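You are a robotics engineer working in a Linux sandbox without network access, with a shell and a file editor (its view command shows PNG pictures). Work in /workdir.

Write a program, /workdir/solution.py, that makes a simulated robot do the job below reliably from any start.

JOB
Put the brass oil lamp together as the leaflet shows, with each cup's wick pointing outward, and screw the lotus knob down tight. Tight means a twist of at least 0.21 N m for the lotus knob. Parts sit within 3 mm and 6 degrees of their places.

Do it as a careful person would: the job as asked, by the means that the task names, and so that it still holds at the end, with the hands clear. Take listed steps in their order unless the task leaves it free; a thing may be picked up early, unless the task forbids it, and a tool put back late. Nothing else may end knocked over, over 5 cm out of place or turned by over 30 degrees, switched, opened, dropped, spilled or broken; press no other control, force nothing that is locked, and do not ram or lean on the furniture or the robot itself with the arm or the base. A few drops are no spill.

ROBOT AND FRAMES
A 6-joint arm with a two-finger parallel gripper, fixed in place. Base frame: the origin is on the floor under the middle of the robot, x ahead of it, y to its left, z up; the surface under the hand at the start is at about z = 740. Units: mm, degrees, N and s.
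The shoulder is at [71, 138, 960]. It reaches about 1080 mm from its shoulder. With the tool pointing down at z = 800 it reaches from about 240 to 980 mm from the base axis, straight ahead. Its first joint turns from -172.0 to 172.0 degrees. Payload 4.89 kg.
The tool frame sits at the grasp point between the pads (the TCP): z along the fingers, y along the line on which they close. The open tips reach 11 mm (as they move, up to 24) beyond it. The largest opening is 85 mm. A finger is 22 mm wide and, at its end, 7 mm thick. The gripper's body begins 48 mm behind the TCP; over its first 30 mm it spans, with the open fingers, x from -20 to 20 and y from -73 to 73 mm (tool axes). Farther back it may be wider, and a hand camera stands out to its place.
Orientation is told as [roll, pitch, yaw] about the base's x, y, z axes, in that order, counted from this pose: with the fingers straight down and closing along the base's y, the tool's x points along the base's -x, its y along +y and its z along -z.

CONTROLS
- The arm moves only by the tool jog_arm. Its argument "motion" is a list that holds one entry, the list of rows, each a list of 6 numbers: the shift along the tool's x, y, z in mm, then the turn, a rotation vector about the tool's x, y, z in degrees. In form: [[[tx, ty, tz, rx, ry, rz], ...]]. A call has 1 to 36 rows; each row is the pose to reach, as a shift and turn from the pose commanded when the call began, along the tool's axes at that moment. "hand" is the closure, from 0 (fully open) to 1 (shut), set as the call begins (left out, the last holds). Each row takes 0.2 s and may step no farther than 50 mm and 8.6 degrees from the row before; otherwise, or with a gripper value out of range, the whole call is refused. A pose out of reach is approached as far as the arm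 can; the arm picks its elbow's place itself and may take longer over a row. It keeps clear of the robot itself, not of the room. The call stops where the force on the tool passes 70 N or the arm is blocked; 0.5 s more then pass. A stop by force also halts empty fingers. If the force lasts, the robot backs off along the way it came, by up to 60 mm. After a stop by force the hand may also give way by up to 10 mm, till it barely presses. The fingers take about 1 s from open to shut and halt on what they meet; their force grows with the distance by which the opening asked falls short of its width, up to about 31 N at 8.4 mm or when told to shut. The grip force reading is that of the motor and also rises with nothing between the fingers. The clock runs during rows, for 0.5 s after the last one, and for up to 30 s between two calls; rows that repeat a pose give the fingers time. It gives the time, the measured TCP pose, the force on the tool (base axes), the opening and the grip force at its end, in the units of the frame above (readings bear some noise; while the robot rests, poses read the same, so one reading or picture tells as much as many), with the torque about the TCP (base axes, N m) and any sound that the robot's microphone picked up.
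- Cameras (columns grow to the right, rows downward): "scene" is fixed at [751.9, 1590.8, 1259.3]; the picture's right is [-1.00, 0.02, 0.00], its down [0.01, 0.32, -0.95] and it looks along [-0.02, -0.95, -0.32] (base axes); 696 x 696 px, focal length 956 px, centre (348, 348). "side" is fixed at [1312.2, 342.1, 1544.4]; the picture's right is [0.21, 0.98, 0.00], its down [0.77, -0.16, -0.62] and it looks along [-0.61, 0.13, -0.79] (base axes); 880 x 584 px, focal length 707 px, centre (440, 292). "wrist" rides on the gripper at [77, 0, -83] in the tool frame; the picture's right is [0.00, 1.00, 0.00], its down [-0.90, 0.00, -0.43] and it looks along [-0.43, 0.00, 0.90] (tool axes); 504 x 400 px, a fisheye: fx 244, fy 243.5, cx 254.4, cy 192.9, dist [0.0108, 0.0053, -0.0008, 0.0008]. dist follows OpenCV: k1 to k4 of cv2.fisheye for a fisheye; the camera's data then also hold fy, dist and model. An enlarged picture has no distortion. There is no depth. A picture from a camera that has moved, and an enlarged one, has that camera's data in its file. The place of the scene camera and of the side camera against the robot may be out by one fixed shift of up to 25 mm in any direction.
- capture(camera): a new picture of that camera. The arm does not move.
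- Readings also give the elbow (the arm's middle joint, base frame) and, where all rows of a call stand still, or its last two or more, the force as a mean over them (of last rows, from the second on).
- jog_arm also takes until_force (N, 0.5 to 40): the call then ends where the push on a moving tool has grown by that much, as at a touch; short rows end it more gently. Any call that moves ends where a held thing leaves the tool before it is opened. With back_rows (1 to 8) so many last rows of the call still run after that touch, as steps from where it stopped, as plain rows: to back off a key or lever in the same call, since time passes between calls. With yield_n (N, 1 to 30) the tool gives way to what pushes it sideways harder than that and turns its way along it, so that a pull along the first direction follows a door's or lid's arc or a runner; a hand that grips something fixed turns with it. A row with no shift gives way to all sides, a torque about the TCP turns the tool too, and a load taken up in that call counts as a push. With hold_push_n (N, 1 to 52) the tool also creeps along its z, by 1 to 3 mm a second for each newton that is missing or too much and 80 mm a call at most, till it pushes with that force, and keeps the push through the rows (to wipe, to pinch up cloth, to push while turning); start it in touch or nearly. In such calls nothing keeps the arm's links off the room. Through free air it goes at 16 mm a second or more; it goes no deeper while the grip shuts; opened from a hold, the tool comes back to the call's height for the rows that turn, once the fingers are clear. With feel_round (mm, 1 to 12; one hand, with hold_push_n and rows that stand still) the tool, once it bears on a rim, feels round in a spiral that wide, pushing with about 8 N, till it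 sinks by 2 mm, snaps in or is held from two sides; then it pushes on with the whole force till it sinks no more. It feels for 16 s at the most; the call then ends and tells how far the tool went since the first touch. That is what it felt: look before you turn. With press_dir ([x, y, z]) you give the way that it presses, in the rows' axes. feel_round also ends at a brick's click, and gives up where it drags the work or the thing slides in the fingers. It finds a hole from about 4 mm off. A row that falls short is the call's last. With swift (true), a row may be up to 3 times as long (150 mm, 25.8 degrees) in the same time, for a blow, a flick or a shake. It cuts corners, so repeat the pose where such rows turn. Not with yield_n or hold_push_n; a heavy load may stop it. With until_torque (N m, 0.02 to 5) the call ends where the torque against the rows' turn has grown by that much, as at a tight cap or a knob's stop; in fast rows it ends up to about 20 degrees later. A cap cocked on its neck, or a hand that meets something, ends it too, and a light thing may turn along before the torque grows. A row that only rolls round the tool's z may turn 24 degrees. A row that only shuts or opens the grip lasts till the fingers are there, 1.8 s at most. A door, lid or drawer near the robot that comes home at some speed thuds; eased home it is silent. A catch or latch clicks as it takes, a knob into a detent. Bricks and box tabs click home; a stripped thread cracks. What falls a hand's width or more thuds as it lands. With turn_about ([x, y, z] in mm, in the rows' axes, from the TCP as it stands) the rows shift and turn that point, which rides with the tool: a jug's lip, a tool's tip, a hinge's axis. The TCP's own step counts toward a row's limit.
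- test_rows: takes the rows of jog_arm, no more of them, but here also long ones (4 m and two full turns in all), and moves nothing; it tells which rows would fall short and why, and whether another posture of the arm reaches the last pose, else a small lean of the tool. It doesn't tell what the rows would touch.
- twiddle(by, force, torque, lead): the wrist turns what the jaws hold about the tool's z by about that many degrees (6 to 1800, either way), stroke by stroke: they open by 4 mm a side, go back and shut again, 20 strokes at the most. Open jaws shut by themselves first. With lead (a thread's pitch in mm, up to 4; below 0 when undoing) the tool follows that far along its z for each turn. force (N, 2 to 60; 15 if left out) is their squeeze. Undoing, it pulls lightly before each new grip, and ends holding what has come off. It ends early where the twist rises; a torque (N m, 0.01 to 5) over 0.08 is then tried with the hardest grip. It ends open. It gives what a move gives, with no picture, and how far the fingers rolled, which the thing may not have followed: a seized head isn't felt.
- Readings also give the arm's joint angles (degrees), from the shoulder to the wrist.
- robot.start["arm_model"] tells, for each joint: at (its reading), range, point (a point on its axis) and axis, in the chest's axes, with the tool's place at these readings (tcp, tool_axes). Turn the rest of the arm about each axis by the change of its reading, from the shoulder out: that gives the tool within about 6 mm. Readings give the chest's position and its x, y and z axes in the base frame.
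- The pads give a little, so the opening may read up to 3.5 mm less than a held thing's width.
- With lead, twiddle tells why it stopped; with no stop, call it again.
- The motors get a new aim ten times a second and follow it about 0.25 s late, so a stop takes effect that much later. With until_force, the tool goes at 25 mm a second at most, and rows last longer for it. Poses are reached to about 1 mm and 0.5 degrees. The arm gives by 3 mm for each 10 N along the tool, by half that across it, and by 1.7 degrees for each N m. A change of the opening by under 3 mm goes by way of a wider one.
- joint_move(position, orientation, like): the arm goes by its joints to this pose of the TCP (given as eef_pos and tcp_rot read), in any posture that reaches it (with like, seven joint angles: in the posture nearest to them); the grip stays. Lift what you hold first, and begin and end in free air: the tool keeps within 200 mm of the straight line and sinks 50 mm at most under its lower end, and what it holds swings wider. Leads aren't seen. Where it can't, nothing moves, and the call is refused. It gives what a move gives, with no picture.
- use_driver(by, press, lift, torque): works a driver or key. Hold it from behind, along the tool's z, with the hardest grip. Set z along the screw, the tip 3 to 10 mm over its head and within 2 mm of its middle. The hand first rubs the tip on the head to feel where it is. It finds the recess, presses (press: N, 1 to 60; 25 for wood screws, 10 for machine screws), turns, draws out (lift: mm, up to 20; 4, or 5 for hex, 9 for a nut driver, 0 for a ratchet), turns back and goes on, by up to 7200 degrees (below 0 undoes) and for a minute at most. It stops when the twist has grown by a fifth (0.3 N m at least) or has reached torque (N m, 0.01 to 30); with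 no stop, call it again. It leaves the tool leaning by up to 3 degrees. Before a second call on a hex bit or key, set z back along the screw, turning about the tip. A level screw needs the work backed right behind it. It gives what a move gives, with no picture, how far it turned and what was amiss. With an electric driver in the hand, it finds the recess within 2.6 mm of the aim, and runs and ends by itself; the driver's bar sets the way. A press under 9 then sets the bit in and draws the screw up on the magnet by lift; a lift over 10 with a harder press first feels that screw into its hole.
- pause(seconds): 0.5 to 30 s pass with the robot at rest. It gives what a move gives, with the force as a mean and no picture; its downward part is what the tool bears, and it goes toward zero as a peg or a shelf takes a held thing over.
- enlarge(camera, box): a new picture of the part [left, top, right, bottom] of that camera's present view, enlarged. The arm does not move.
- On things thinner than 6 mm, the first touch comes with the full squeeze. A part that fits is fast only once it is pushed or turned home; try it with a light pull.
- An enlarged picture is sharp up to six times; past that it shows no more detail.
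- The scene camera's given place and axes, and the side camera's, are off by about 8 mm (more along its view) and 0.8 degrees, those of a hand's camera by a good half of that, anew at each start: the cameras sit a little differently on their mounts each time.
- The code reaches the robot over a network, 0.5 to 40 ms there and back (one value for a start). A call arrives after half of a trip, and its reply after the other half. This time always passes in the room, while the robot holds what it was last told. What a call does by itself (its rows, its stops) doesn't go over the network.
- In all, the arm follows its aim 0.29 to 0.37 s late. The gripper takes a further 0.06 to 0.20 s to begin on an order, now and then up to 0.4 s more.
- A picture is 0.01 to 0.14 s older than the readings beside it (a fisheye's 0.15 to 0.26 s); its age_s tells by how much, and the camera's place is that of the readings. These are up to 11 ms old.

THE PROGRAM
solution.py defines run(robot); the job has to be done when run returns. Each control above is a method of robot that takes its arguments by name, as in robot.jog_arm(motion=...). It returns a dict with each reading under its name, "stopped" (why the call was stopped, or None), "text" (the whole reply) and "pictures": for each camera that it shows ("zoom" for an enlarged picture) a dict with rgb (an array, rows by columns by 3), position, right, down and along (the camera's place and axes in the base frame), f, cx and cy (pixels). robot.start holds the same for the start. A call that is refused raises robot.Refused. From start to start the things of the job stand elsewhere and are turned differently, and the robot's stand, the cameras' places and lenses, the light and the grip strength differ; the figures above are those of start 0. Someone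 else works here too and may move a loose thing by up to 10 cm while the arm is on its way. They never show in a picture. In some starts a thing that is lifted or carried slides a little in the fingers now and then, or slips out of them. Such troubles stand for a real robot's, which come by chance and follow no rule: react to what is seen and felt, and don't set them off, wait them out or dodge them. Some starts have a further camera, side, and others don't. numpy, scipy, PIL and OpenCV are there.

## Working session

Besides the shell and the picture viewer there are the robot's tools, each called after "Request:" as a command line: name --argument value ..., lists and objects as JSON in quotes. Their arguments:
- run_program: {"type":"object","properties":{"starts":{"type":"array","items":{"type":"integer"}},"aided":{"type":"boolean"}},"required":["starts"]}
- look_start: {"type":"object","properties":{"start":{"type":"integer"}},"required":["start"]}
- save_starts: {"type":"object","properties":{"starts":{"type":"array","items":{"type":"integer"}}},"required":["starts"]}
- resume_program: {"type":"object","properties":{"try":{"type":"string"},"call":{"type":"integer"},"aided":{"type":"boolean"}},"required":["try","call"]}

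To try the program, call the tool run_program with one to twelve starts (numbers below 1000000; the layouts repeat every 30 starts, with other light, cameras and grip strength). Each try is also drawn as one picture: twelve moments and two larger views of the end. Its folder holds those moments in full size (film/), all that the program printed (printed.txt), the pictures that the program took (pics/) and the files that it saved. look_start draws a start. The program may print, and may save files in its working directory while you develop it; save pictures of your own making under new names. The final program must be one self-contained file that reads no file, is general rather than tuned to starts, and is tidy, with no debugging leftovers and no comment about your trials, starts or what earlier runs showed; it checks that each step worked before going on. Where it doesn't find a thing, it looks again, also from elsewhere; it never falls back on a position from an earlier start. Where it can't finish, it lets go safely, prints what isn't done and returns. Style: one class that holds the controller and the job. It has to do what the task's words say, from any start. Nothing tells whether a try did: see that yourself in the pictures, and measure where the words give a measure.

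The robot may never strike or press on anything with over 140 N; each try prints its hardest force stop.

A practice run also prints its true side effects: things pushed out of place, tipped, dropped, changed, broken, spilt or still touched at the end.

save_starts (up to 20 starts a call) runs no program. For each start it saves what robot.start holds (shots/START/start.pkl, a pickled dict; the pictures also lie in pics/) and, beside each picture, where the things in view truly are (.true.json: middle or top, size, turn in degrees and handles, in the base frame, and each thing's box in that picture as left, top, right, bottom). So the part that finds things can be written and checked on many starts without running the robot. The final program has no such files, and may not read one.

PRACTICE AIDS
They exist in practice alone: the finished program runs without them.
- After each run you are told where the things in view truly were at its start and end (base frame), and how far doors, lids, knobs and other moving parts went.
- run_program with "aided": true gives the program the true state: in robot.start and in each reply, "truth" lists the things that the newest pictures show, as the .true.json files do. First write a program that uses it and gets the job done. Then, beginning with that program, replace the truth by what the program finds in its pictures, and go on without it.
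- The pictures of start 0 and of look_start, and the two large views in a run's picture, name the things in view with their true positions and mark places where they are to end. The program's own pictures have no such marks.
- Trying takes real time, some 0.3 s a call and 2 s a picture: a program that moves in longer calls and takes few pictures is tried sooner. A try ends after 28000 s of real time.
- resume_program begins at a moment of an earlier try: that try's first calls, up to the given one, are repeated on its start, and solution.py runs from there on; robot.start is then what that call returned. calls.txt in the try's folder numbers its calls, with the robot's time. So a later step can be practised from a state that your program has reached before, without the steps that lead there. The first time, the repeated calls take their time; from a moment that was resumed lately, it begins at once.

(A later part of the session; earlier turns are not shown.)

```bash
cd /workdir && sed -n 1,400p job.py
```

```text
# ---------------------------------------------------------------- the job

STATIONS = ((0, 150), (1, 125), (1, 55), (0, 90), (0, 30), (0, -30), (0, -90), (-1, -55), (-1, -125), (0, -150))
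TILTS = (0, 6, -6, 12, -12, 20, -20, 28, -28, 36, 42, 48)
LEANS = np.arange(-62., 47, 6)
YAWS = np.arange(0., 360, 6)
NOTHING = np.zeros((0, 3))
MAST = np.vstack([circle(55, z) for z in range(1320, 1500, 20)]) + [-165, -145, 0]  # the robot's own
ROOMY = .55  # share of the wanted room that is good enough
SETTLE = 4  # rows of rest after which the arm stands still for a picture
TORQUE, PITCH = .26, 1.25
NO_FOOT = 'the lamp foot was not found'


def thing(name, axes, place):
    """A part, or with no name something else of brass, and where its base is."""
    return Record(name=name, axes=axes, place=place, skin=(KIT[name] if name else STRANGER).skin)


def stranger_at(place):
    return thing(None, np.eye(3), place)


def points_of(things):
    return np.vstack([NOTHING, *(each.skin @ each.axes.T + each.place for each in things)])


def without(things, *some):
    return [each for each in things if each not in some]


def apart(place, things):
    """Whether a place on the table is clear of these things."""
    return cKDTree(points_of(things)).query(place + 5 * UP)[0] > 15


def hiding(views, things):
    """Copies of the views that are blank where these things are."""
    views, points = deepcopy(views), thinned(points_of(things), 6)
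    for view in views:
        blank_out(view, points)
    return views


def upright(part):
    return part.axes[2, 2] > .99


def holds(part):
    """The ways to pinch a fallen part: the hand's bearing, the height on the part, its width there and its tilt.

    The last value tells whether leaning the hand rights the part; held end to end, it can only be laid elsewhere.
    """
    kind, way = KIT[part.name], bearing(part.axes[:, 2])
    tilt = np.degrees(np.arccos(np.clip(part.axes[2, 2], -1, 1)))
    if tilt > 170:
        return [(bearing(part.axes[:, 0]) + angle, kind.belly, kind.girth, tilt, True)
                for angle in range(0, 360, 30) if part.name != CUP or not 30 < angle % 180 < 150]
    ways = [(way, kind.belly, kind.girth, tilt, True)]
    if kind.reversible:
        ways.append((way + 180, kind.height - kind.belly, kind.girth, 180 - tilt, True))
    if 50 < tilt < 130:
        ways.append((way + 90, kind.height / 2, kind.height, tilt, False))
    return ways


class Trouble(Exception):
    """A step went wrong; the text says how."""


class LampBuilder:
    def __init__(self, robot):
        self.robot, self.state = robot, robot.start
        self.lens = view_of(robot.start['pictures']['wrist'])
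        place, axes = self.pose()
        self.mount = self.given_mount = Record(at=(self.lens.eye - place) @ axes, axes=self.lens.axes @ axes)
        self.foot = TABLE * UP
        self.rim = self.cloud = self.clutter = NOTHING
        self.leaflets, self.slid = [], []
        self.loose, self.built, self.emptied, self.held = [], [], [], None
        self.last = None  # the part that was held last, where it was then
        self.level = None  # the height from which the hand came down to a part or a seat
        self.surveyed = self.tight = False
        self.troubles = Counter()

    def doubt(self, text):
        """Stops for a fresh look at everything, unless this doubt has had one already."""
        if not self.troubles[len(self.built), text]:
            raise Trouble(text)

    # ------------------------------------------------------------ moving

    def pose(self):
        turned = Rotation.from_euler('xyz', self.state['tcp_rot'], degrees=True).as_matrix()
        return np.array(self.state['eef_pos'], float), turned @ DOWN

    def order(self, control, **arguments):
        """Runs one of the robot's controls and sees that the held part is still there."""
        self.state = control(**arguments)
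        if self.held:
            self.last = self.carried()
            if self.state['gripper_width'] < self.held.width - 2 and self.state['grasp_force'] < 3:
                self.held = None
                raise Trouble(f'the {self.last.name} slipped out of the fingers')

    def follow(self, places, axes, rest=0, **options):
        """Runs through the poses and rests on the last; False if the arm was stopped."""
        rows = np.minimum(np.arange(len(places) + rest), len(places) - 1)
        places, axes = places[rows], axes[rows]
        while len(places):
            here, frame = self.pose()
            rows = np.c_[(places - here) @ frame, rotvec(frame.T @ axes)][:36]
            rows = rows[np.cumsum(np.linalg.norm(rows[:, 3:], axis=1) > 165) == 0]
            self.order(self.robot.jog_arm, motion=[rows.tolist()], **options)
            if self.state['stopped']:
                return False
            places, axes = places[len(rows):], axes[len(rows):]
        return True

    def go(self, place, axes, rest=0, **options):
        if not self.follow(*leg(self.pose(), (place, axes)), rest, **options):
            self.order(self.robot.pause, seconds=.5)
            raise Trouble('the arm was stopped on its way')
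        if np.linalg.norm(self.pose()[0] - place) > 12:
            raise Trouble('the arm fell short')

    def sink(self, place, axes, force=4, gentle=9):
        """Goes straight down to a pose, the last millimetres slowly; False if the tool met something."""
        depth = max(self.pose()[0][2] - place[2], .5)
        heights = np.r_[depth - .5, np.arange(depth - 40, gentle, -40), np.arange(gentle, -1, -1.5)]
        places = place + heights[(heights >= 0) & (heights < depth), None] * UP
        return self.follow(places, np.array([axes] * len(places)), until_force=force)

    def rise(self, height):
        place, axes = self.pose()
        self.go(place + height * UP, axes)

    def withdraw(self):
        """Goes back up the way that the hand came down."""
        if self.level:
            self.rise(self.level - self.pose()[0][2])
        self.level = None

    def orbit(self, pose, centre, first, last, **options):
        """Turns the hand about the plumb line through centre, from one angle to another, counted from a pose."""
        turns = turn(np.linspace(first, last, 2 + int(abs(last - first) / 5))[1:, None] * UP)
        return self.follow(centre + turns @ (pose[0] - centre), turns @ pose[1], 1, **options)

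    def fingers(self, width):
        self.go(*self.pose(), hand=1 - np.clip(width, 0, 85) / 85)

    def release(self):
        self.held = None
        self.fingers(self.state['gripper_width'] + 11)

    def lamp(self):
        return [Record(skin=FOOT.skin, axes=np.eye(3), place=self.foot), *self.built]

    def obstacles(self, *but, seat=None, finished=False):
        """Points on all that stands about, but for some things and for what lies right under a seat."""
        points = np.r_[self.clutter, points_of(without(self.loose + self.lamp() + self.leaflets, *but))]
        if seat:
            points = points[(span(points - seat.place) > 45) | (points[:, 2] > seat.place[2] + 2)]
        return cKDTree(np.vstack([points, MAST, ROD + self.foot, CROWN + self.foot if finished else NOTHING]))

    def room(self, obstacles, places, axes, balls, spare=8):
        """For each pose, the least share of the wanted room that is left round arm and hand; -9 if out of reach."""
        swing, bend, roll, centres, radii = posture(places, axes)
        able = (bend > spare) & (bend < 158 - spare) & (np.maximum(np.abs(roll), np.abs(swing)) < 176 - spare)
        share = np.where(able, np.minimum(.5 + bend / 30, 2), -9)
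        grip = places[able, None] + balls[:, :3] @ axes[able].swapaxes(1, 2)
        for centres, radii, wanted in ((centres[able], radii, 15), (grip, balls[:, 3], balls[:, 4])):
            height = centres[..., 2] - self.foot[2] - radii
            gaps = obstacles.query(centres, distance_upper_bound=np.max(radii + 2 * wanted))[0] - radii
            shares = np.minimum(gaps / wanted, np.where(radii < 10, height + 2, height / wanted))
            share[able] = np.minimum(share[able], shares.min(1))
        return share

    def carried(self):
        """The held part as it is in the room."""
        tcp, tool = self.pose()
        return thing(self.held.name, tool @ self.held.axes, tcp + tool @ self.held.place)

    def body(self, width=None):
        """The hand and what it holds, as balls in the tool frame."""
        balls = hand(np.clip(width or self.state['gripper_width'], 0, 85))
        if self.held:
            skin = thinned(points_of([self.held]), 8)
            balls = np.r_[balls, np.c_[skin, np.tile([4, 5], (len(skin), 1))]]
        return balls

    def travel(self, place, axes, width=None):
        """Goes to a pose by the shortest way that leaves room, and opens the fingers to a width if one is given."""
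        obstacles, balls = self.obstacles(), self.body(width) * [1, 1, 1, 1, 3]
        ends, frames = map(np.array, zip(self.pose(), (place, axes)))
        at_ends = self.room(obstacles, ends, frames, balls, 0).clip(-1)

        def margin(route, step):
            places, frames = path(route, step)
            away = np.linalg.norm(places[:, None] - ends, axis=2)
            need = np.minimum(at_ends + away / 20, at_ends.clip(0) + away / 200).min(1).clip(None, 1)
            room = self.room(obstacles, places, frames, balls, 0)
            return (room - need).min() + 2 * min(0, room.min() - min(0, *at_ends))

        route, found = find_route(self.pose(), (place, axes), margin)
        if found < -.8:
            raise Trouble('the arm has no free way')
        for pose in route[1:]:
            self.go(*pose, rest=SETTLE * (pose is route[-1]), **({'hand': 1 - width / 85} if width else {}))

    # ------------------------------------------------------------ looking

    def aimed(self, view):
        view.eye, view.axes = view.tcp + view.tool @ self.mount.at, self.mount.axes @ view.tool.T
        return view

    def look(self, points=None, hide=(), past_hand=True):
        """A picture of the hand's camera, enlarged round the points if given; blank at the hand and what is to hide."""
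        tcp, tool = self.pose()
        if points is None:
            picture = self.robot.capture(camera='wrist')['pictures']['wrist']
        else:
            self.lens.tcp, self.lens.tool = tcp, tool
            pixels, size = project(self.aimed(self.lens), points), np.array(self.lens.grey.shape[::-1])
            half = int(np.clip(np.ptp(pixels, axis=0).max() * .6 + 4, 42, size.min() / 2))
            middle = np.clip((pixels.min(0) + pixels.max(0)) / 2, half, size - half).astype(int)
            box = np.r_[middle - half, middle + half].tolist()
            picture = self.robot.enlarge(camera='wrist', box=box)['pictures']['zoom']
        view = view_of(picture)
        view.tcp, view.tool = tcp, view.axes.T @ self.given_mount.axes
        balls = self.body()[:None if past_hand else 0]
        blank_out(self.aimed(view), tcp + balls[:, :3] @ tool.T, balls[:, 3])
        return hiding([view], hide)[0]

    def overhead(self, centre, turned, tilt=8, back=30, height=350):
        """A pose high above everything from which the camera looks down on a place."""
        way = bearing(centre - SHOULDER)
        axes = tool_axes(way + turned, tilt)
        place = np.r_[centre[:2], self.foot[2] + height] - back * heading(way + turned)
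        while posture(place[None], axes[None])[1][0] < 38:
            place = place - 10 * heading(way)
        return place, axes

    def station(self, middle, side, turned, wider=0):
        """One of the poses, over a place and to both sides of it, from which the table is searched."""
        centre = SHOULDER + turn(side * (17 + 5 * wider) * UP) @ (middle - SHOULDER)
        return self.overhead(centre, turned, 8 + 7 * wider, 30 + 50 * wider)

    def inspect(self, place, hide=()):
        """Close views of what is at a place, from up to four directions that differ as much as may be."""
        axes = tool_axes(*np.array([(yaw, tilt) for yaw in YAWS[::3] for tilt in (-20, 0, 20, 36)]).T)
        places, obstacles, views = place + 15 * UP - 120 * axes[:, :, 2], self.obstacles(), []
        eyes = places + axes @ self.mount.at
        sight = obstacles.query(np.linspace(place + 15 * UP, eyes, 30)[10:])[0].min(0)
        merit = (self.room(obstacles, places, axes, self.body()) > 1.5) * (60 + 7 * sight.clip(0, 20))
        chosen = []
        while len(chosen) < 4 and merit.max() > 40:
            chosen.append(np.argmax(merit - eyes[:, 2] / 100))
            merit = np.minimum(merit, np.linalg.norm(eyes - eyes[chosen[-1]], axis=1))
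        for i in sorted(chosen, key=posture(places, axes)[2].__getitem__):
            self.travel(places[i], axes[i])
            views.append(self.look(np.r_[circle(50, 0), circle(50, 40)] + place, hide))
        return views

    def table_grid(self, centre, half, cell):
        x, y = np.mgrid[-half:half + 1:cell, -half:half + 1:cell]
        return np.dstack([centre[0] + x, centre[1] + y, np.full(x.shape, self.foot[2])])

    def spot_foot(self, views, centre, half, cell):
        """The foot's likeliest place in a square."""
        places = self.table_grid(centre, half, cell).reshape(-1, 3)
        places = places[(span(places - SHOULDER) > 250) & (span(places - SHOULDER) < 1000)]
        scores = np.concatenate([foot_scores(views, some) for some in np.array_split(places, 8)])
        return places[scores.argmax()]

    def calibrate(self, views):
        """Finds the foot and the camera's true seat on the hand together, from views all round the foot."""
        stiffness, moved = np.array([0, 0, 60, .3, .3, .3, 20, 20, 20]), np.zeros(9)
        moved[2] = self.foot[2] - TABLE
        for reach in (12, 6, 3, 1.5, 1):
            matrix, offsets, errors = [], [], []
            for view in map(self.aimed, views):
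                rim = outline(view, FOOT.shape, np.eye(3), self.foot)
                points, way, offset, error = measure(view, rim, np.eye(3), self.foot, reach)
                matrix.append(np.c_[way, -way @ view.tool, -np.radians(np.cross(points - view.eye, way)) @ view.tool])
                offsets.append(offset)
                errors.append(error)
            step = solve(*map(np.concatenate, (matrix, offsets, errors)), reach / 3, stiffness + .01, -moved)
            moved += step
            self.foot = self.foot + step[:3]
            self.mount = Record(at=self.mount.at + step[3:6], axes=self.mount.axes @ turn(step[6:]).T)
        return fit(list(map(self.aimed, views)), FOOT.shape, np.eye(3), self.foot, reaches=(1.5,))[2]

    def wide_views(self):
        """Views of the whole table: the fixed camera's or, once the foot was missed, the hand's from all round."""
        missed, views = self.troubles[0, NO_FOOT], []
        if not missed:
            return [view_of(self.robot.capture(camera='scene')['pictures']['scene'])]
        ahead = SHOULDER + 550 * heading(bearing(self.robot.start['eef_pos'] - SHOULDER))
        for side, turned in STATIONS:
            self.go(*self.station(ahead, side, turned, missed - 1), SETTLE)
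            views.append(self.look())
        return views

    def survey(self):
        """Finds the foot, calibrates the camera on it, and maps all that stands in the way."""
        self.rise(max(self.foot[2] + 350 - self.pose()[0][2], 0))
        self.foot = self.spot_foot(self.wide_views(), SHOULDER, 1000, 10)
        pairs, zooms = [], []
        for side, turned in STATIONS:
            place, axes = self.station(self.foot, side, turned)
            self.go(place, axes, SETTLE)
            first = self.look()
            if not side:
                self.foot = self.spot_foot([first], self.foot, 30 if pairs else 200, 5)
                zooms.append(self.look(circle(80, 0) + self.foot))
            self.go(place - 45 * axes[:, 1] - 15 * UP, axes, SETTLE)
            pairs.append((first, self.look()))
        if self.calibrate(zooms) < .5:
            self.mount, self.foot = self.given_mount, TABLE * UP
            raise Trouble(NO_FOOT)
        self.map_obstacles(pairs)
        for height, tilt, back in ((ROD_TOP + 30, 36, 15), (115, 36, 80), (105, 0, 100)):
            for place, axes in self.views_round(height, tilt, back):
                self.travel(place, axes)
                zooms.append(self.look(circle(66, 0) + self.foot))
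                _, found, match = fit(zooms[-1:], FOOT.shape, np.eye(3), self.foot, ANY_WAY[:3])
                if match < .3 or span(found - self.foot) > 8:
                    self.doubt('the lamp foot is no longer where it was')
        self.calibrate(zooms)
        self.map_obstacles(pairs)
        self.surveyed = True

    def views_round(self, height, tilt, back):
        """Up to three roomy poses that face the foot from different sides."""
        yaws = bearing(self.foot - SHOULDER) + np.arange(-150., 151, 10)
        places, axes = self.foot + height * UP - back * heading(yaws), tool_axes(yaws, tilt)
        roomy = np.flatnonzero(self.room(self.obstacles(), places, axes, self.body()) > 1.5)
        if not len(roomy):
            return []
        chosen = np.unique(roomy[np.abs(roomy[:, None] - np.linspace(3, 27, 3 if tilt else 2)).argmin(0)])
        here = posture(*(np.array([x]) for x in self.pose()))[2][0]
        return [(places[i], axes[i]) for i in (chosen if here > 0 else chosen[::-1])]

    def map_obstacles(self, pairs):
        """Finds the table's rim, the leaflets and the clutter from pairs of views."""
        clouds, table = [stereo(*map(self.aimed, pair)) for pair in pairs], self.foot[2]
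        clouds = [cloud[(span(cloud - self.foot) < 800) & (span(cloud - SHOULDER) > 190)] for cloud in clouds]
        self.leaflets, self.cloud = [], agreed(clouds, table + 15, np.inf)
        while leaflet := find_leaflet(self.cloud, self.foot):
            self.leaflets.append(leaflet)
            points = (self.cloud - leaflet.place) @ leaflet.axes
            self.cloud = self.cloud[(cKDTree(BOARD).query(points)[0] > 25) & (off_sole(points) > 0)]
        on_table = np.r_[agreed(clouds, table - 12, table + 12), points_of(self.lamp() + self.leaflets)]
        self.rim = ConvexHull(on_table[:, :2]).equations
        self.set_clutter()

    def inland(self, points):
        """How far points lie inside the table's rim."""
        return -(points[:, :2] @ self.rim[:, :2].T + self.rim[:, 2]).max(1)

    def set_clutter(self):
        """Takes the points that belong to no part, low specks apart, as solid down to the table.

        Bare steel hardly shows in the pictures, so what stands high, well apart from the kit, counts as higher still.
        """
        table, kit = self.foot[2], points_of(self.lamp() + self.parts())
        self.cloud = self.cloud[cKDTree(np.r_[kit, ROD + self.foot]).query(self.cloud)[0] > 22]
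        solid = np.r_[self.cloud[self.cloud[:, 2] > table + 45], crowded(self.cloud, 30, 40)]
        away = (span(self.cloud - self.foot) > 260) & (span(self.cloud - SHOULDER) > 300)
        high = crowded(self.cloud[away & (self.cloud[:, 2] > table + 35)], 30, 25)
        kit = np.array([self.foot, *(part.place for part in self.standing())])
        high = thinned(high[cKDTree(kit[:, :2]).query(high[:, :2])[0] > 130] * [1, 1, 0] + (table + 230) * UP, 8)
        solid = np.vstack([np.r_[solid, high] - drop * UP for drop in range(0, 300, 8)])
        self.clutter = thinned(solid[solid[:, 2] > table + 5], 6)

    # ------------------------------------------------------------ reading the lamp

    def wanted(self):
        """The names of the parts that are still to be built in, in their order."""
        names = list(ORDER)
        for part in self.built:
            names.remove(part.name)
        return names

    def cups(self):
        return [part for part in self.built if part.name == CUP]

    def rod_seat(self, name):
        height = FOOT.height + sum(KIT[other].height for other in ORDER[:ORDER.index(name)] if other != CUP)
        return Record(place=self.foot + height * UP, depth=ROD_TOP - height, folds=5,
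                      yaw=bearing(self.foot - SHOULDER) + 36 if name == CARRIER else None)

    def peg_seats(self):
        carrier = self.built[ORDER.index(CARRIER)]
        return [Record(place=carrier.place + PEG_REACH * heading(yaw) + PEG_SEAT * UP, depth=PEG_TOP - PEG_SEAT,
                       folds=1, yaw=yaw) for yaw in bearing(carrier.axes[:, 0]) + np.arange(0, 360, 72)]
```

```bash
cd /workdir && sed -n 400,720p job.py
```

```text
    def next_seat(self, name):
        """Where a part goes; for a cup, the farthest free peg."""
        if name != CUP:
            return self.rod_seat(name)
        free = [seat for seat in self.peg_seats() if all(span(seat.place - cup.place) > 30 for cup in self.cups())]
        return max(free, key=lambda seat: span(seat.place - SHOULDER))

    def fit_lamp(self, views, free=SHIFT, reaches=(6, 3, 1.5)):
        """Fits the lamp as far as it is built: (turn, place, match)."""
        shape = FOOT.shape + [piece @ part.axes.T + part.place - self.foot
                              for part in self.built for piece in KIT[part.name].shape]
        return fit(views, shape, np.eye(3), self.foot, free, reaches, 300)

    def move_lamp(self, axes, place):
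        for part in self.built:
            part.axes, part.place = axes @ part.axes, place + axes @ (part.place - self.foot)
        self.foot = place

    def track_foot(self, views, reaches=(6, 3, 1.5)):
        """Follows the foot by a few millimetres; False if it isn't there."""
        _, place, match = fit(views, FOOT.shape, np.eye(3), self.foot, SHIFT, reaches)
        if match > .2:
            self.move_lamp(np.eye(3), place)
        return match > .2

    def check_rod(self):
        """Looks whether the next part, if it was let go over the rod, is on it: then brass hides the steel there."""
        name = self.last.name
        if self.wanted()[:1] != [name] or name == CUP or span(self.last.place - self.foot) > 25:
            return
        self.travel(*self.overhead(self.foot, (60, -60, 0, 110, -110)[self.troubles.total() % 5]))
        view = self.look(np.r_[circle(70, 0), circle(10, ROD_TOP)] + self.foot)
        if not self.track_foot([view]):
            self.doubt('the lamp is no longer where it was')
        seat = self.rod_seat(name)
        line = seat.place + 3.5 * heading(bearing(view.eye - seat.place)) \
            + np.linspace(.45, .85, 9)[:, None] * min(KIT[name].height, seat.depth) * UP
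        rod, foot = (np.nanmedian(sample(view.tint, project(view, p))) for p in (line, circle(50, 14) + self.foot))
        if rod > np.interp(seat.depth, (50, 110, 200), (.7, .82, .93)) * foot:  # low down, the steel mirrors the foot
            self.built.append(thing(name, np.eye(3), seat.place))

    def check_pegs(self):
        """Looks from plumb above how the carrier is turned and which pegs bear cups."""
        if CARRIER in self.wanted():
            return
        self.travel(*self.overhead(self.foot, 150, tilt=-6, back=-68, height=310))
        view = self.look(circle(92, 150) + self.foot)
        if BOWL in self.wanted():
            self.track_foot([view])
        self.built, carrier = without(self.built, *self.cups()), self.built[ORDER.index(CARRIER)]
        carrier.axes = best_turn([view], carrier.axes, carrier.place, np.arange(-36., 36), SPOKES, SPOKE_GAPS)
        for seat in self.peg_seats():
            axes, place, match = fit([view], KIT[CUP].shape[:-1], turn(seat.yaw * UP), seat.place)
            if match > .2 and brassiness([view], place + circle(15, 24)).mean() > .6:
                self.built.append(thing(CUP, axes, seat.place))
        axes, place, match = self.fit_lamp([view], SHIFT_AND_TURN)
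        self.move_lamp(axes, self.foot)
        if match < .3 or span(place - self.foot) > 3:
            self.doubt('the lamp is no longer where it was')

    # ------------------------------------------------------------ taking stock

    def take_stock(self, wider):
        """Finds the lamp as it stands, and the brass things round it, and names them from enlarged views."""
        stations, above, zooms = [self.station(self.foot, *station, wider) for station in STATIONS], [], []
        for pose in stations:
            self.travel(*pose)
            above.append(self.look())
        if not self.track_foot(above):
            self.move_lamp(np.eye(3), self.spot_foot(above, self.foot, 130, 5))
            if not self.track_foot(above, (12, 6, 3, 1.5)):
                raise Trouble(NO_FOOT)
        if self.last:
            self.check_rod()
            self.check_pegs()
        above = hiding(above, self.lamp() + [Record(skin=PRINT, axes=x.axes, place=x.place) for x in self.leaflets])
        places = self.brass_spots(above)
        for i in (8, 7, 2, 1, 0, 3, 5, 9, 6, 4):
            fresh = []
            for place in places:
                if shows(above[i], place) and sum(shows(view, place) for view in zooms) < 3 \
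                        and not any(shows(view, place) for view in fresh) and span(place - above[i].eye) < 430:
                    if not fresh:
                        self.travel(*stations[i])
                    fresh.append(self.look(circle(80, 10) + place, self.lamp()))
            zooms += fresh
        before, self.loose = self.loose, self.name_parts(places, zooms)
        self.find_strangers(above)
        self.set_clutter()
        self.examine_changes(before, above)

    def brass_spots(self, views):
        """The places on the table round the lamp where something of brass stands."""
        grid = self.table_grid(self.foot, 550, 3)
        brass = cv2.morphologyEx(brassiness(views, grid + 10 * UP), cv2.MORPH_CLOSE, np.ones((5, 5)))
        solid = cv2.GaussianBlur(brass, (0, 0), 1) > .7
        depth = cv2.GaussianBlur(distance_transform_edt(solid) * 3, (0, 0), 1.2)
        peaks = (depth == maximum_filter(depth, 9)) & (depth > 4) & (span(grid - self.foot) > 70)
        return list(grid[peaks][np.argsort(-depth[peaks])])

    def name_parts(self, places, zooms):
        """The parts that stand at these places, named so that they best make up what is still to be built in."""
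        wanted, fits, parts = Counter(self.wanted()), [], []
        for place in places:
            views = [view for view in zooms if shows(view, place)]
            for name in wanted if views else ():
                guess = place if name == CARRIER else best_shift(views, KIT[name].skin, place)[0]
                axes, base, match = fit_part(views, name, np.eye(3), guess, reaches=(9, 4, 2, 1.5))
                if match > .42:
                    fits.append((match - .25 / len(views) - span(base - self.foot) / 2000, name, axes, base))
        for _, name, axes, place in sorted(fits, key=lambda found: -found[0]):
            if wanted[name] > 0 and apart(place, parts):
                parts.append(thing(name, axes, place))
                wanted[name] -= 1
        return parts

    def parts(self):
        return [each for each in self.loose if each.name]

    def standing(self, name=None):
        return [part for part in self.parts() if upright(part) and name in (None, part.name)]

    def missing(self):
        return list(Counter(self.wanted()) - Counter(part.name for part in self.loose))

    def find_strangers(self, views):
        """Notes the brass that is left in the views besides the known parts."""
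        self.loose = self.parts()
        for place in self.brass_spots(hiding(views, self.loose)):
            if apart(place, self.loose):
                self.loose.append(stranger_at(place))

    def note(self, part):
        self.loose = [each for each in self.loose if each.name or apart(each.place, [part])] + [part]

    def examine_changes(self, before, views):
        """Looks closely at the parts that have moved, and at the other brass things as long as a part is missing."""
        def known(each):
            return any(old.name == each.name and upright(old) and span(old.place - each.place) < (4 if old.name else 15)
                       for old in before)

        unsure = []
        for part in self.parts():
            if before and not known(part):
                self.loose = without(self.loose, part) + [stranger_at(part.place)]
                if not self.examine(self.loose[-1]):
                    unsure.append(part)
        self.find_strangers(views)
        for each in sorted(self.loose, key=lambda each: (known(each), span(each.place - self.foot))):
            if not each.name and self.missing() and each in self.loose:
                self.examine(each)
        for part in unsure:
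            if part.name in self.missing():
                self.note(part)

    def examine(self, stranger):
        """Looks closely whether a thing is one of the missing parts, standing or fallen; True if it is."""
        views = self.inspect(stranger.place, self.lamp() + self.parts())
        if len(views) < 2:
            return False
        name, axes, place, match = max(((name, *fit_tumbled(views, name, stranger.place)) for name in self.missing()),
                                       key=lambda found: found[3])
        part = thing(name, axes, place)
        if match < .38 or abs(points_of([part])[:, 2].min() - self.foot[2] - 6) > 16:
            return False
        if upright(part):
            part.axes = turn(bearing(axes[:, 0]) * UP)
        self.loose = without(self.loose, stranger)
        self.note(part)
        return True

    # ------------------------------------------------------------ choosing a grip

    def grip_room(self, obstacles, kind, place, tilt, lift, spread=14):
        """For each of the yaws, the room round the robot while it comes down by lift to grip a part at a place."""
        offsets, axes = grip_pose(kind, YAWS, tilt)
        room, balls = np.full(len(YAWS), 1.), hand(min(kind.width + spread, 85))
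        for height in np.linspace(0, lift, 3 + int(lift / 45)):
            if (fair := room > -2).any():
                room[fair] = np.minimum(room[fair], self.room(obstacles, place + offsets[fair] + height * UP,
                                                              axes[fair], balls))
        return room

    def plan(self, parts, *gone, seat=None, tilts=TILTS, finished=False):
        """The roomiest way to take one of these standing parts and, if a seat is given, to set it there."""
        kind, best, seat_room = KIT[parts[0].name], Record(score=-np.inf), -9
        takes = [self.obstacles(part, *gone, finished=finished) for part in parts]
        puts = self.obstacles(parts[0], *gone, seat=seat)
        turned = YAWS - YAWS[:, None]
        effort = (np.abs(wrap(YAWS + 90 - bearing(self.pose()[1][:, 1])))[:, None] + np.abs(wrap(turned))) / 30000
        for tilt in tilts:
            cost = abs(tilt) / 200
            if best.score > .9 - cost:
                break
            put = self.grip_room(puts, kind, seat.place, tilt, seat.depth + 25, 9) if seat else np.ones(len(YAWS))
            seat_room = max(seat_room, put.max())
            for part, obstacles in zip(parts, takes):
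                lift = 35 if part.place[2] > self.foot[2] + 100 else kind.height - kind.floor + 45
                take, yaw = self.grip_room(obstacles, kind, part.place, tilt, lift), bearing(part.axes[:, 0])
                askew = (90 - np.abs(np.abs(wrap(YAWS - yaw)) - 90)) * (part.name == CUP)
                room = np.minimum(np.where(askew < 37, take, -9)[:, None], put)
                if seat and seat.yaw is not None:
                    room[np.abs(wrap((yaw + turned - seat.yaw) * seat.folds)) > 3 * seat.folds] = -9
                score = room - effort - cost - askew[:, None] / 400
                i, j = np.unravel_index(score.argmax(), score.shape)
                if score[i, j] > best.score:
                    end = yaw + turned[i, j]
                    if seat and seat.yaw is not None:
                        end -= wrap((end - seat.yaw) * seat.folds) / seat.folds
                    offset, axes = grip_pose(kind, YAWS[i], tilt)
                    best = Record(score=score[i, j], room=room[i, j], part=part, offset=offset, axes=axes, lift=lift,
                                  width=kind.width, opening=min(kind.width + 14, 85), end=turn(end * UP))
        best.seat, best.seat_room = seat, seat_room
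        return best

    def plan_righting(self, part, *gone):
        """The best way to pinch a fallen part and to stand it up, or to lay it where and how that can be done."""
        kind, axis, obstacles = KIT[part.name], part.axes[:, 2], self.obstacles(part, *gone)
        best = Record(score=-np.inf, room=-9, part=part)
        for (way, belly, girth, tilt, rights), side in product(holds(part), (1, -1)):
            axes = tool_axes(way + 90 - 90 * side, LEANS)
            tips = belly * axis + 7 * axes[:, :, 2]
            tips[:, 2] = np.maximum(tips[:, 2], self.foot[2] + 1.5 - part.place[2] + 11 * np.abs(axes[:, 2, 0]))
            offsets = tips - finger_tip(girth) * axes[:, :, 2]
            across = 2 * np.abs((kind.skin @ part.axes.T - belly * axis) @ axes[0, :, 1]).max()
            opening = min((girth if part.name == CARRIER else across) + 14, 85)
            room = np.min([self.room(obstacles, part.place + offsets + height * UP, axes, hand(width))
                           for height, width in ((0, girth), *product(range(0, 61, 15), [opening]))], 0)
            righted = rights * side * (LEANS - LEANS[:, None])
            left = np.abs(tilt - righted)
            steady = (left < .8 * kind.steady) | (np.abs(left[..., None] - kind.rests).min(2) < 15)
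            score = np.where(steady & (room[:, None] > .1), room[:, None].clip(None, 1) - left / 100, -np.inf) \
                - (np.abs(LEANS) + np.abs(LEANS[:, None])) / 1000 + .15 * rights
            i, j = np.unravel_index(score.argmax(), score.shape)
            if score[i, j] > best.score:
                end = turn(righted[i, j] * heading(way - 90)) @ part.axes
                best = Record(score=score[i, j], room=room[i], part=part, offset=offsets[i], axes=axes[i], lift=60,
                              width=girth, opening=opening, end=end)
        best.seat = None
        return best

    def knob_tilts(self):
        """The least tilt with which the hand reaches the knob on the rod all through a stroke."""
        seat, ahead = self.rod_seat(KNOB), np.abs(wrap(YAWS - bearing(self.foot - SHOULDER))) < 50
        obstacles = self.obstacles(*(part for part in self.built if part.name == KNOB), seat=seat)
        return [max((0, 12, 20, 28, 36, 48), key=lambda tilt: min(
            self.grip_room(obstacles, KIT[KNOB], seat.place, tilt, 40)[ahead].min(), .8))]

    # ------------------------------------------------------------ handling parts

    def approach(self, way):
        self.travel(way.part.place + way.offset + way.lift * UP, way.axes, way.opening)
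        self.level = self.pose()[0][2]

    def grip(self, way):
        """Comes down from above a part and shuts the fingers on it."""
        place = way.part.place + way.offset
        for gap in (5, 0):
            if not self.sink(place + gap * UP, way.axes, gentle=3):
                if self.pose()[0][2] > place[2] + 1:
                    raise Trouble(f'the fingers met something on the way to the {way.part.name}')
                self.rise(1.5)
        self.fingers(0)
        if not way.width - 5 < self.state['gripper_width'] < max(way.opening - 9, way.width + 4):
            raise Trouble(f'the fingers did not close on the {way.part.name}')

    def take(self, way):
        """Looks once more where a loose part is, grips it no harder than it needs, and lifts it."""
        part, kind = way.part, KIT[way.part.name]
        self.approach(way)
        view = self.look(points_of([part]), without(self.loose + self.lamp(), part))
        axes, place, match = fit_part([view], part.name, part.axes, part.place)
        if match < .25:
            self.doubt(f'the {part.name} is not where it was')
        else:
            part.place = place
            if upright(part) and way.axes[2, 2] < -.96 and np.linalg.norm(rotvec(axes @ part.axes.T)) < 10:
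                part.axes = axes
        self.grip(way)
        lever = 0 if upright(part) else abs(kind.belly - kind.skin[:, 2].mean())
        squeeze = max(4, 8.4 * (kind.force + 2 * lever) / max(self.state['grasp_force'], 20))
        self.fingers(min(way.width, self.state['gripper_width']) - squeeze)
        tcp, tool = self.pose()
        self.held = thing(part.name, tool.T @ part.axes, (part.place - tcp) @ tool)
        self.held.place[1] = -self.held.axes[1, 2] * kind.height / 2  # the fingers centre it
        self.held.width = self.state['gripper_width']
        self.loose = without(self.loose, part)
        self.emptied.append(part.place)
        self.withdraw()

    def check_grip(self):
        """Looks how far the held part has slid down in the fingers."""
        held, shape = self.held, KIT[self.held.name].shape
        view = self.look(points_of([self.carried()]), past_hand=False)
        view.eye, view.axes, down = self.mount.at, self.mount.axes, -view.tool[2]
        lever = held.place - [0, 0, finger_tip(held.width) - 6]
        ways = np.array([[*down, 0, 0, 0], [*np.radians(np.cross([0, 1, 0], lever)), 0, 1, 0]])
        _, place, match = max((fit([view], shape, held.axes, held.place + slid * down, ways, (4, 2, 1.5))
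                               for slid in (0, 4, 8)), key=lambda found: found[2])
        if match > max(.35, fit([view], shape, held.axes, held.place, ways[:0], (1.5,))[2] + .1):
            held.place = held.place + down * ((place - held.place) @ down)

    def holding(self, place, axes):
        """The tool's pose that holds the part at a place and with these axes."""
        tool = axes @ self.held.axes.T
        return place - tool @ self.held.place, tool

    def enter(self, seat, axes):
        """Brings the held part's hole onto the tip of the rod or peg, trying round about where it bears on the rim."""
        tip, name = seat.place + seat.depth * UP, self.held.name
        for attempt, aside in enumerate(np.r_[np.zeros((2, 3)), circle(1.6, 0, 6), circle(3.2, 0, 10)]):
            if attempt:
                self.rise(12)
            if attempt % 6 == 1:
                self.check_grip()
            for gap in (9, 6, 3.5):
                self.sink(*self.holding(tip + aside + gap * UP, axes), gentle=0)
                if span(self.carried().place - tip - aside) < .9:
                    break
            self.sink(*self.holding(tip + aside - 6 * UP, axes), gentle=15)
```

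```bash
cd /workdir && sed -n 720,1003p job.py; cat fin_run.py
```

```text
            self.sink(*self.holding(tip + aside - 6 * UP, axes), gentle=15)
            if self.carried().place[2] < tip[2] - (1.3 if name == KNOB else 3):
                return
        raise Trouble(f'the {name} does not slip on')

    def put(self, seat, axes):
        """Lowers the held part onto the rod, a peg or the table, and lets go; the knob gets its first turns."""
        name = self.held.name
        self.travel(*self.holding(seat.place + (max(seat.depth, 10) + 25) * UP, axes))
        self.level = self.pose()[0][2]
        if seat.depth:
            _, place, match = self.fit_lamp([self.look(points_of(self.lamp()), self.loose)])
            if match < .2 or span(place - self.foot) > 3:
                self.doubt('the lamp is no longer where it was')
            self.enter(seat, axes)
        if seat.depth and name == KNOB:
            self.held = None
            self.screw(720)
        else:
            if self.carried().place[2] > seat.place[2] + 12:
                self.sink(*self.holding(seat.place + 8 * UP, axes), force=12, gentle=0)
            if not self.sink(*self.holding(seat.place + (.5 if name == CUP else -.5) * UP, axes)) and name == CUP:
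                self.rise(2)
            self.release()
        self.withdraw()

    def set_down(self, axes):
        """Sets the held part, leaning as these axes do, on a clear place of the table that is easy to reach."""
        part, obstacles = thing(self.held.name, axes, np.zeros(3)), self.obstacles(finished=True)
        known = np.array([self.foot, *(each.place for each in self.loose), *self.emptied])
        places = (known + np.array([.25, .5, .75, 1])[:, None, None, None] * (known[:, None] - known)).reshape(-1, 3)
        places = thinned(places * [1, 1, 0] + self.foot[2] * UP, 30)
        clear = obstacles.query(places + 10 * UP)[0] - span(points_of([part])).max()
        merit = np.minimum(clear, 50) / 40 - np.abs(span(places - SHOULDER) - 690) / 300 \
            - np.maximum(170 - span(places - self.foot), 0) / 120 - span(places - self.pose()[0]) / 500
        turns = turn(YAWS[:, None] * UP) @ axes
        offsets, tools = self.holding(np.zeros(3), turns)
        balls = hand(self.held.width)
        underside = offsets[0, 2] + balls[:, :3] @ tools[0, 2] - balls[:, 3]
        lowest = min(points_of([part])[:, 2].min(), underside.min() - 1)
        lead = int(round(bearing(axes[:, 0 if upright(part) else 2]) / 6)) + 30
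        balls, best = hand(min(self.held.width + 11, 85)), (-np.inf,)
        for i in np.argsort(-merit)[:16]:
            base = places[i] - lowest * UP
            room = np.min([self.room(obstacles, base + offsets + z * UP, tools, balls) for z in range(0, 37, 12)], 0)
            again = self.grip_room(obstacles, KIT[part.name], places[i], 42 * (axes[2, 2] < .8), 45).clip(0)
            score = 3 * room.clip(None, 1) + np.roll(again, -lead) + again.mean() + merit[i] - np.abs(wrap(YAWS)) / 2000
            best = max(best, (score.max(), i, score.argmax()))
        part.place, part.axes = places[best[1]] - lowest * UP, turns[best[2]]
        stood = upright(self.carried())
        self.put(Record(place=part.place, depth=0), part.axes)
        if stood:
            self.loose.append(part)
        else:
            self.loose.append(stranger_at(points_of([part]).mean(0) * [1, 1, 0] + self.foot[2] * UP))
            self.examine(self.loose[-1])

    def screw(self, angle):
        """Turns the gripped knob by up to this angle and lets go of it; True if it got tight."""
        pose = self.pose()
        if pose[1][2, 2] < -.995:
            self.order(self.robot.twiddle, by=angle, force=30, torque=TORQUE, lead=PITCH)
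            return 'torque asked for' in str(self.state['stopped'])
        start, at = wrap(bearing(self.foot - SHOULDER) + 135 - bearing(pose[1][:, 1])), 0
        for _ in range(angle // 90):
            self.orbit(pose, self.foot, at, start)
            self.fingers(0)
            tight, at = not self.orbit(pose, self.foot, start, start - 90, until_torque=TORQUE), start - 90
            self.release()
            if tight:
                return True
        return False

    # ------------------------------------------------------------ making room

    def move_aside(self, way):
        self.take(way)
        self.set_down(way.part.axes if upright(way.part) else way.end)

    def leaflet_goals(self, leaflet, way):
        """Poses on the table, the nearest first, in which a leaflet is well clear of the robot on a way."""
        ends = [(way.part.place, np.eye(3), way.lift)]
        if way.seat:
            ends.append((way.seat.place, way.end @ way.part.axes.T, way.seat.depth + 25))
        poses = [(place + turned @ way.offset + height * UP, turned @ way.axes)
                 for place, turned, lift in ends for height in np.linspace(0, lift, 3)]
        tcps, tools = map(np.array, zip(*poses))
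        balls, (*_, centres, radii) = hand(way.opening)[::3], posture(tcps, tools)
        centres = np.concatenate([centres, tcps[:, None] + balls[:, :3] @ tools.swapaxes(1, 2)], 1)
        moves = np.array(list(product(range(-150, 151, 30), range(-300, 301, 30), range(-60, 61, 15))))
        moves = moves[np.argsort(np.linalg.norm(moves * [1.5, 1, 5], axis=1))]
        frames, places = turn(moves[:, 2:] * UP) @ leaflet.axes, leaflet.place + moves * [1, 1, 0] @ leaflet.axes.T
        steady, board = self.inland(places + 64 * frames[:, :, 0]) > 50, cKDTree(BOARD)
        for axes, place in zip(frames[steady], places[steady]):
            gaps = board.query((centres - place) @ axes, distance_upper_bound=120)[0] - np.r_[radii, balls[:, 3]]
            if gaps.min() > 25 and board.query((SHOULDER - place) @ axes)[0] > 230:
                yield axes, place

    def shift_leaflet(self, leaflet, way):
        """Slides a leaflet out of a way if there is a free place for it; True if so."""
        obstacles = self.obstacles(leaflet, finished=True)
        about = thinned(obstacles.data * [1, 1, 0], 12)
        for axes, place in self.leaflet_goals(leaflet, way):
            frames, places = glide(leaflet, axes, place)
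            gaps = off_sole((about - places[:, None]) @ frames)
            for pinch in PINCHES if (gaps > np.minimum(gaps[0] - 2, 20)).all() else ():
                if self.room(obstacles, places + frames @ pinch.at, frames @ pinch.axes, hand(70)).min() > 1:
                    self.slid.append((leaflet, pinch, leaflet.axes, leaflet.place))
                    self.slide(leaflet, pinch, axes, place)
                    return True
        return False

    def slide(self, leaflet, pinch, axes, place):
        """Pinches a leaflet by its top edge and slides it over the table to a pose."""
        way = Record(part=leaflet, offset=leaflet.axes @ pinch.at, axes=leaflet.axes @ pinch.axes,
                     lift=70, width=6.5, opening=70)
        self.approach(way)
        self.grip(way)
        frames, places = glide(leaflet, axes, place)
        arrived = self.follow(places + frames @ pinch.at, frames @ pinch.axes, 2, until_force=8)
        tcp, tool = self.pose()
        leaflet.axes = turn(bearing(tool @ pinch.axes[0]) * UP)
        leaflet.place = (tcp - leaflet.axes @ pinch.at) * [1, 1, 0] + place[2] * UP
        self.fingers(way.opening)
        self.withdraw()
        if not arrived:
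            raise Trouble('the leaflet does not slide')

    def put_leaflets_back(self):
        while self.slid:
            self.slide(*self.slid[-1])
            self.slid.pop()

    def make_room(self, planner, way):
        """Moves a leaflet, a neighbour or the part itself to a better place if that gives more room; False if not."""
        for leaflet in self.leaflets:
            if (wish := planner(leaflet)).room > max(way.room + .2, 0) and self.shift_leaflet(leaflet, wish):
                return True
        alike = self.standing(way.part.name) if way.seat else []
        near = [part for part in without(self.standing(), way.part, *alike) if span(part.place - way.part.place) < 170]
        for i, part in enumerate(alike + near):
            after = way.seat_room if i < len(alike) else planner(part).room
            if after > way.room + .2 and (detour := self.plan([part])).room > max(way.room + .2, -.5):
                self.move_aside(detour)
                return True
        return False

    def roomy_way(self, planner):
        """The planner's way, once up to three things that take its room are moved; planner(thing) omits a thing."""
        way = planner()
        for _ in range(3):
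            if way.room > ROOMY or not self.make_room(planner, way):
                break
            way = planner()
        return way

    def stand_up_fallen(self):
        for _ in range(4):
            fallen = without(self.parts(), *self.standing())
            if not fallen:
                return
            easiest = max(fallen, key=lambda part: self.plan_righting(part).score)
            if (way := self.roomy_way(partial(self.plan_righting, easiest))).room < 0:
                return
            self.move_aside(way)

    def clear_surroundings(self):
        """Moves the parts that the lamp's arms and cups would keep the hand from."""
        for part in [part for part in self.standing() if ORDER.index(part.name) > ORDER.index(CARRIER)]:
            if part in self.loose and (later := self.plan([part], *self.leaflets, finished=True).room) < ROOMY:
                if self.plan([part], *self.leaflets).room > max(later + .2, 0):
                    if (way := self.roomy_way(partial(self.plan, [part]))).room > 0:
                        self.move_aside(way)

    # ------------------------------------------------------------ the steps

    def add(self, name):
        """Builds in one part and checks that it is there."""
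        seat, tilts = self.next_seat(name), self.knob_tilts() if name == KNOB else TILTS
        if not self.standing(name):
            raise Trouble(f'the {name} was not found' if name in self.missing() else f'the {name} has fallen over')
        way = self.roomy_way(lambda *gone: self.plan(self.standing(name), *gone, seat=seat, tilts=tilts))
        if way.room < -.5:
            raise Trouble(f'there is no room to take the {name}')
        count = len(self.built)
        self.take(way)
        self.put(seat, way.end)
        if name != CUP:
            self.check_rod()
        if name in (CARRIER, CUP):
            self.check_pegs()
        if len(self.built) <= count:
            raise Trouble(f'the {name} is not on the lamp')

    def set_wicks(self, limits):
        """Measures where the wicks point and twists the cups that are off by more than the round's limit."""
        for limit in limits:
            self.check_pegs()
            if CUP in self.wanted():
                raise Trouble('a cup has come off')
            errors = []
            for cup in self.cups():
                cup.axes, place, _ = fit_part([self.look(points_of([cup]))], CUP, cup.axes, cup.place)
                errors.append(wrap(bearing(place - self.foot) - bearing(cup.axes[:, 0])))
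            if np.abs(errors).max() <= limit:
                return
            for cup, error in zip(self.cups(), errors):
                if abs(error) > limit and (way := self.plan([cup])).room > 0:
                    self.approach(way)
                    self.grip(way)
                    self.orbit(self.pose(), cup.place, 0, error)
                    self.release()
                    self.withdraw()
        raise Trouble('a wick does not point outward')

    def tighten(self):
        """Screws the knob tight and checks that it has come down on the bead."""
        knob, seat = next(part for part in self.built if part.name == KNOB), self.rod_seat(KNOB)
        knob.place = seat.place + 4 * UP
        way = self.plan([knob], tilts=self.knob_tilts())
        if way.room < -.5:
            raise Trouble('the lotus knob is out of reach')
        self.approach(way)
        self.grip(way)
        twisted = any(self.screw(1080) for _ in range(3))
        self.withdraw()
        if not twisted:
            raise Trouble('the lotus knob does not get tight')
        views = self.inspect(seat.place)
        _, place, match = fit(views, KIT[KNOB].shape, np.eye(3), knob.place, ANY_WAY[:3], (8, 4, 2, 1.5))
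        if match < .2:
            self.doubt('the lotus knob is hard to see')
        elif place[2] > seat.place[2] + 3:
            raise Trouble('the lotus knob is not down on the bead')
        self.tight = True

    def retreat(self):
        self.travel(*self.overhead(self.foot, 90, height=450))

    def assemble(self):
        while wanted := self.wanted():
            self.stand_up_fallen()
            if wanted[0] in (COLLAR, CARRIER):
                self.clear_surroundings()
            if wanted[0] == SHORT_STEM:
                self.set_wicks((2.5, 3, 3.5, 4.5, 5))
            self.add(wanted[0])
        if not self.tight:
            self.tighten()
        self.put_leaflets_back()
        self.set_wicks((4, 4.5, 5, 5))
        self.retreat()

    def back_off(self):
        """Lifts the hand clear and puts down what it still holds."""
        self.order(self.robot.pause, seconds=2)
        if not self.held and self.state['grasp_force'] > 5 or self.state['gripper_width'] < 15:
            self.fingers(max(self.state['gripper_width'] + 11, 32))
        self.withdraw()
        if self.held:
            self.set_down(self.carried().axes)

    def build(self):
        """Does the job; after any trouble it takes stock anew and goes on from what it finds."""
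        repeats = 0
        while repeats < 4 and self.troubles.total() < 20:
            try:
                if self.troubles:
                    self.back_off()
                if not self.surveyed:
                    self.survey()
                self.take_stock(wider=max(repeats - 1, 0))
                self.assemble()
                return print('The lamp is built and its knob is tight.')
            except Exception as trouble:  # a refused call or a picture that yields nothing is a trouble too
                print(f'Trouble: {trouble}.')
                self.troubles[len(self.built), str(trouble)] += 1
                repeats = self.troubles[len(self.built), str(trouble)]
        with suppress(Trouble, self.robot.Refused):
            self.back_off()
            self.put_leaflets_back()
            if self.surveyed:
                self.retreat()
        print('Not done:', ', '.join(self.wanted() + ['tightening the knob'] * (not self.tight)) or 'setting the wicks')


def run(robot):
    LampBuilder(robot).build()
```

```bash
cd /workdir && cat mc.py && cat ed.py && cat dev_tip.py
```

```text
"""offline Monte-Carlo: a part falls somewhere; can the planner recover it?  mc.py first last"""
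import time
from harness import *
import replay
W=pickle.load(open('v/worlds.pkl','rb'))
class MC(Sim):
    def __init__(s,st):
        w=W[st]; s.foot=w['foot']; s.rim=w['rim']; s.cloud=w['cloud']; s.clutter=w['clutter']; s.slid=[]
        s.leaflets=[Record(name='leaflet',axes=a,place=p,skin=np.r_[BOARD,SOLE]) for a,p in w['leaflets']]
        s.loose=[thing(*x) for x in w['loose']]
        s.built=[]; s.held=None; s.last=None; s.emptied=[]; s.troubles=Counter(); s.tight=False; s.level=None; s.out=[]
        s.p=s.overhead(s.foot,0); s.state={'gripper_width':85}
    def put(s,seat,axes): s.down=thing(s.held.name,axes,seat.place); super().put(seat,axes)
    def carried(s): return LampBuilder.carried(s)
    def examine(s,stranger):
        p=s.down; k=KIT[p.name]; tilt=np.degrees(np.arccos(np.clip(p.axes[2,2],-1,1)))
        to=0 if tilt<k.steady else min(k.rests,key=lambda r:abs(r-tilt))
        axes=turn((to-tilt)*heading(bearing(p.axes[:,2])+90))@p.axes
        s.loose=without(s.loose,stranger)+[laid(p.name,axes,stranger.place)]; s.out.append(f'->{to}')
def laid(name,axes,at):
    pts=KIT[name].skin@axes.T
    return thing(name,axes,at-np.r_[pts.mean(0)[:2],pts[:,2].min()])
def case(seed):
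    g=np.random.default_rng(seed); st=g.choice(sorted(W)); s=MC(st); k=g.integers(13)
    for name in ORDER[:k+1]:
        part=s.standing(name)[g.integers(len(s.standing(name)))]; s.loose=without(s.loose,part); s.emptied.append(part.place); seat=s.next_seat(name)
        if len(s.built)<k: s.built.append(thing(name,turn((seat.yaw or 0)*UP),seat.place))
    others=cKDTree(np.r_[points_of(s.loose+s.lamp()+s.leaflets),s.clutter]); kind=KIT[name]
    while 1:
        share=0 if g.random()<.5 else g.random()
        at=part.place+share*(s.foot-part.place)+g.normal(0,45+45*share,3); at[2]=s.foot[2]
        tilt=0 if g.random()<(.85 if name in(CARRIER,BOWL) else .3) else g.choice(kind.rests)
        p=laid(name,turn(g.uniform(0,360)*UP)@turn([tilt,0,0])@turn(g.uniform(0,360)*UP),at)
        if s.inland(at[None])[0]>10 and others.query(points_of([p]))[0].min()>2 and span(at-s.foot)>70 and all(off_sole((at-l.place)@l.axes)>0 for l in s.leaflets): break
    s.loose.append(p); s.info=f"{seed} L{st} {name} t{tilt} r{span(at-SHOULDER):.0f} foot{span(at-s.foot):.0f} "+' '.join(f'{n}{cKDTree(x).query(points_of([p]))[0].min():.0f}' for n,x in(('cl',s.clutter),('pa',points_of(s.loose[:-1])),('le',points_of(s.leaflets))) if len(x) and cKDTree(x).query(points_of([p]))[0].min()<45)
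    return s,p
def recover(s,p):
    name=p.name
    for _ in range(2):
        s.stand_up_fallen()
    if without(s.parts(),*s.standing()): return f'STUCK {s.plan_righting(without(s.parts(),*s.standing())[0]).room:.1f}'
    if name==CUP:
        while len(s.standing(CUP))>1: s.loose=without(s.loose,s.standing(CUP)[0])
    s.add(name); return 'ok'
if __name__=='__main__':
  for seed in (range(*map(int,sys.argv[1].split('-'))) if '-' in sys.argv[1] else map(int,sys.argv[1].split(','))):
    s,p=case(seed); t0=time.time()
    try: r=recover(s,p)
    except Trouble as e: r='TROUBLE '+str(e)
    print(s.info,'=>',r,f'{time.time()-t0:.0f}s','|','; '.join(s.out),flush=True)
def edit(f,*pairs):
    s=open(f).read()
    for a,b in zip(pairs[::2],pairs[1::2]):
        assert s.count(a)==1,(f,s.count(a),a)
        s=s.replace(a,b)
    open(f,'w').write(s)
def between(f,a,b,new):
    s=open(f).read(); i=s.index(a); j=s.index(b,i) if b else len(s)
    open(f,'w').write(s[:i]+new+s[j:])
_holds=holds; MODE=[0]
def holds(part):
    h=_holds(part); k=KIT[part.name]
    if MODE[0]==1 and not h[-1][-1]: return h[-1:]
    if MODE[0]==2 and len(h)<4: return [(h[0][0]+180,k.belly,k.girth,180-h[0][3],True)]
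    return h
def run(robot):
    s=Dev(Tape(robot)); s.robot.out=open('calls.pkl','wb'); rng=np.random.default_rng(int(robot.start['eef_pos'][0]*10))
    def fallen(): return without(s.parts(),*s.standing())
    def state(name):
        p=s.loose[-1]; t=s.near(name,p.place+10*UP)
        return f"{t['tilt']}"+('' if p.name else '?')
    try:
        for _ in range(3):
            try: s.survey(); s.take_stock(0); break
            except Trouble as e: print(e)
        names=[CUP,CUP,CUP,*rng.permutation([COLLAR,LONG_STEM,SHORT_STEM,KNOB])[:3],rng.choice([RING,BEAD,BOWL])]
        for name in map(str,rng.permutation(names)):
          o=[name]
          try:
            way=s.plan(s.standing(name),tilts=(36,))
            if way.room<.5: continue
            s.take(way); yaw=bearing(way.axes[:,1])-90
            s.held.axes=s.held.axes.copy(); axes=tool_axes(yaw,-52)@tool_axes(yaw,36).T@way.part.axes
            s.set_down(axes); s.loose[-1]=stranger_at(points_of(s.loose[-1:]).mean(0)*[1,1,0]+s.foot[2]*UP)
            t=s.near(name,s.loose[-1].place+10*UP); s.loose[-1].place=np.r_[t['centre'][:2],s.foot[2]]
            s.examine(s.loose[-1]); o.append('laid '+state(name))
            MODE[0]=rng.choice([0,1,2] if name in(CUP,COLLAR,LONG_STEM) else [0,1])
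            for i in range(5):
                if not fallen(): break
                way=s.plan_righting(fallen()[0]); m=MODE[0]; MODE[0]=0
                if way.room<0: o.append('no room'); continue
                s.move_aside(way); o.append(f"{'  EI'[m+1]}{np.degrees(np.arccos(np.clip(way.end[2,2],-1,1))):.0f}>"+state(name))
            if s.missing(): raise Trouble('lost')
          except Trouble as e:
            MODE[0]=0; o.append(str(e)); s.troubles[0,str(e)]+=1
            try: s.back_off(); s.take_stock(0); s.stand_up_fallen(); o.append(f'then {len(fallen())} fallen, missing {s.missing()}')
            except Trouble as e: o.append(str(e)); s.back_off(); s.take_stock(0)
            s.troubles.clear()
          print(*o,sep=' | ')
    except Exception: print(traceback.format_exc()[-700:])
    finally: finish(s,robot)
```

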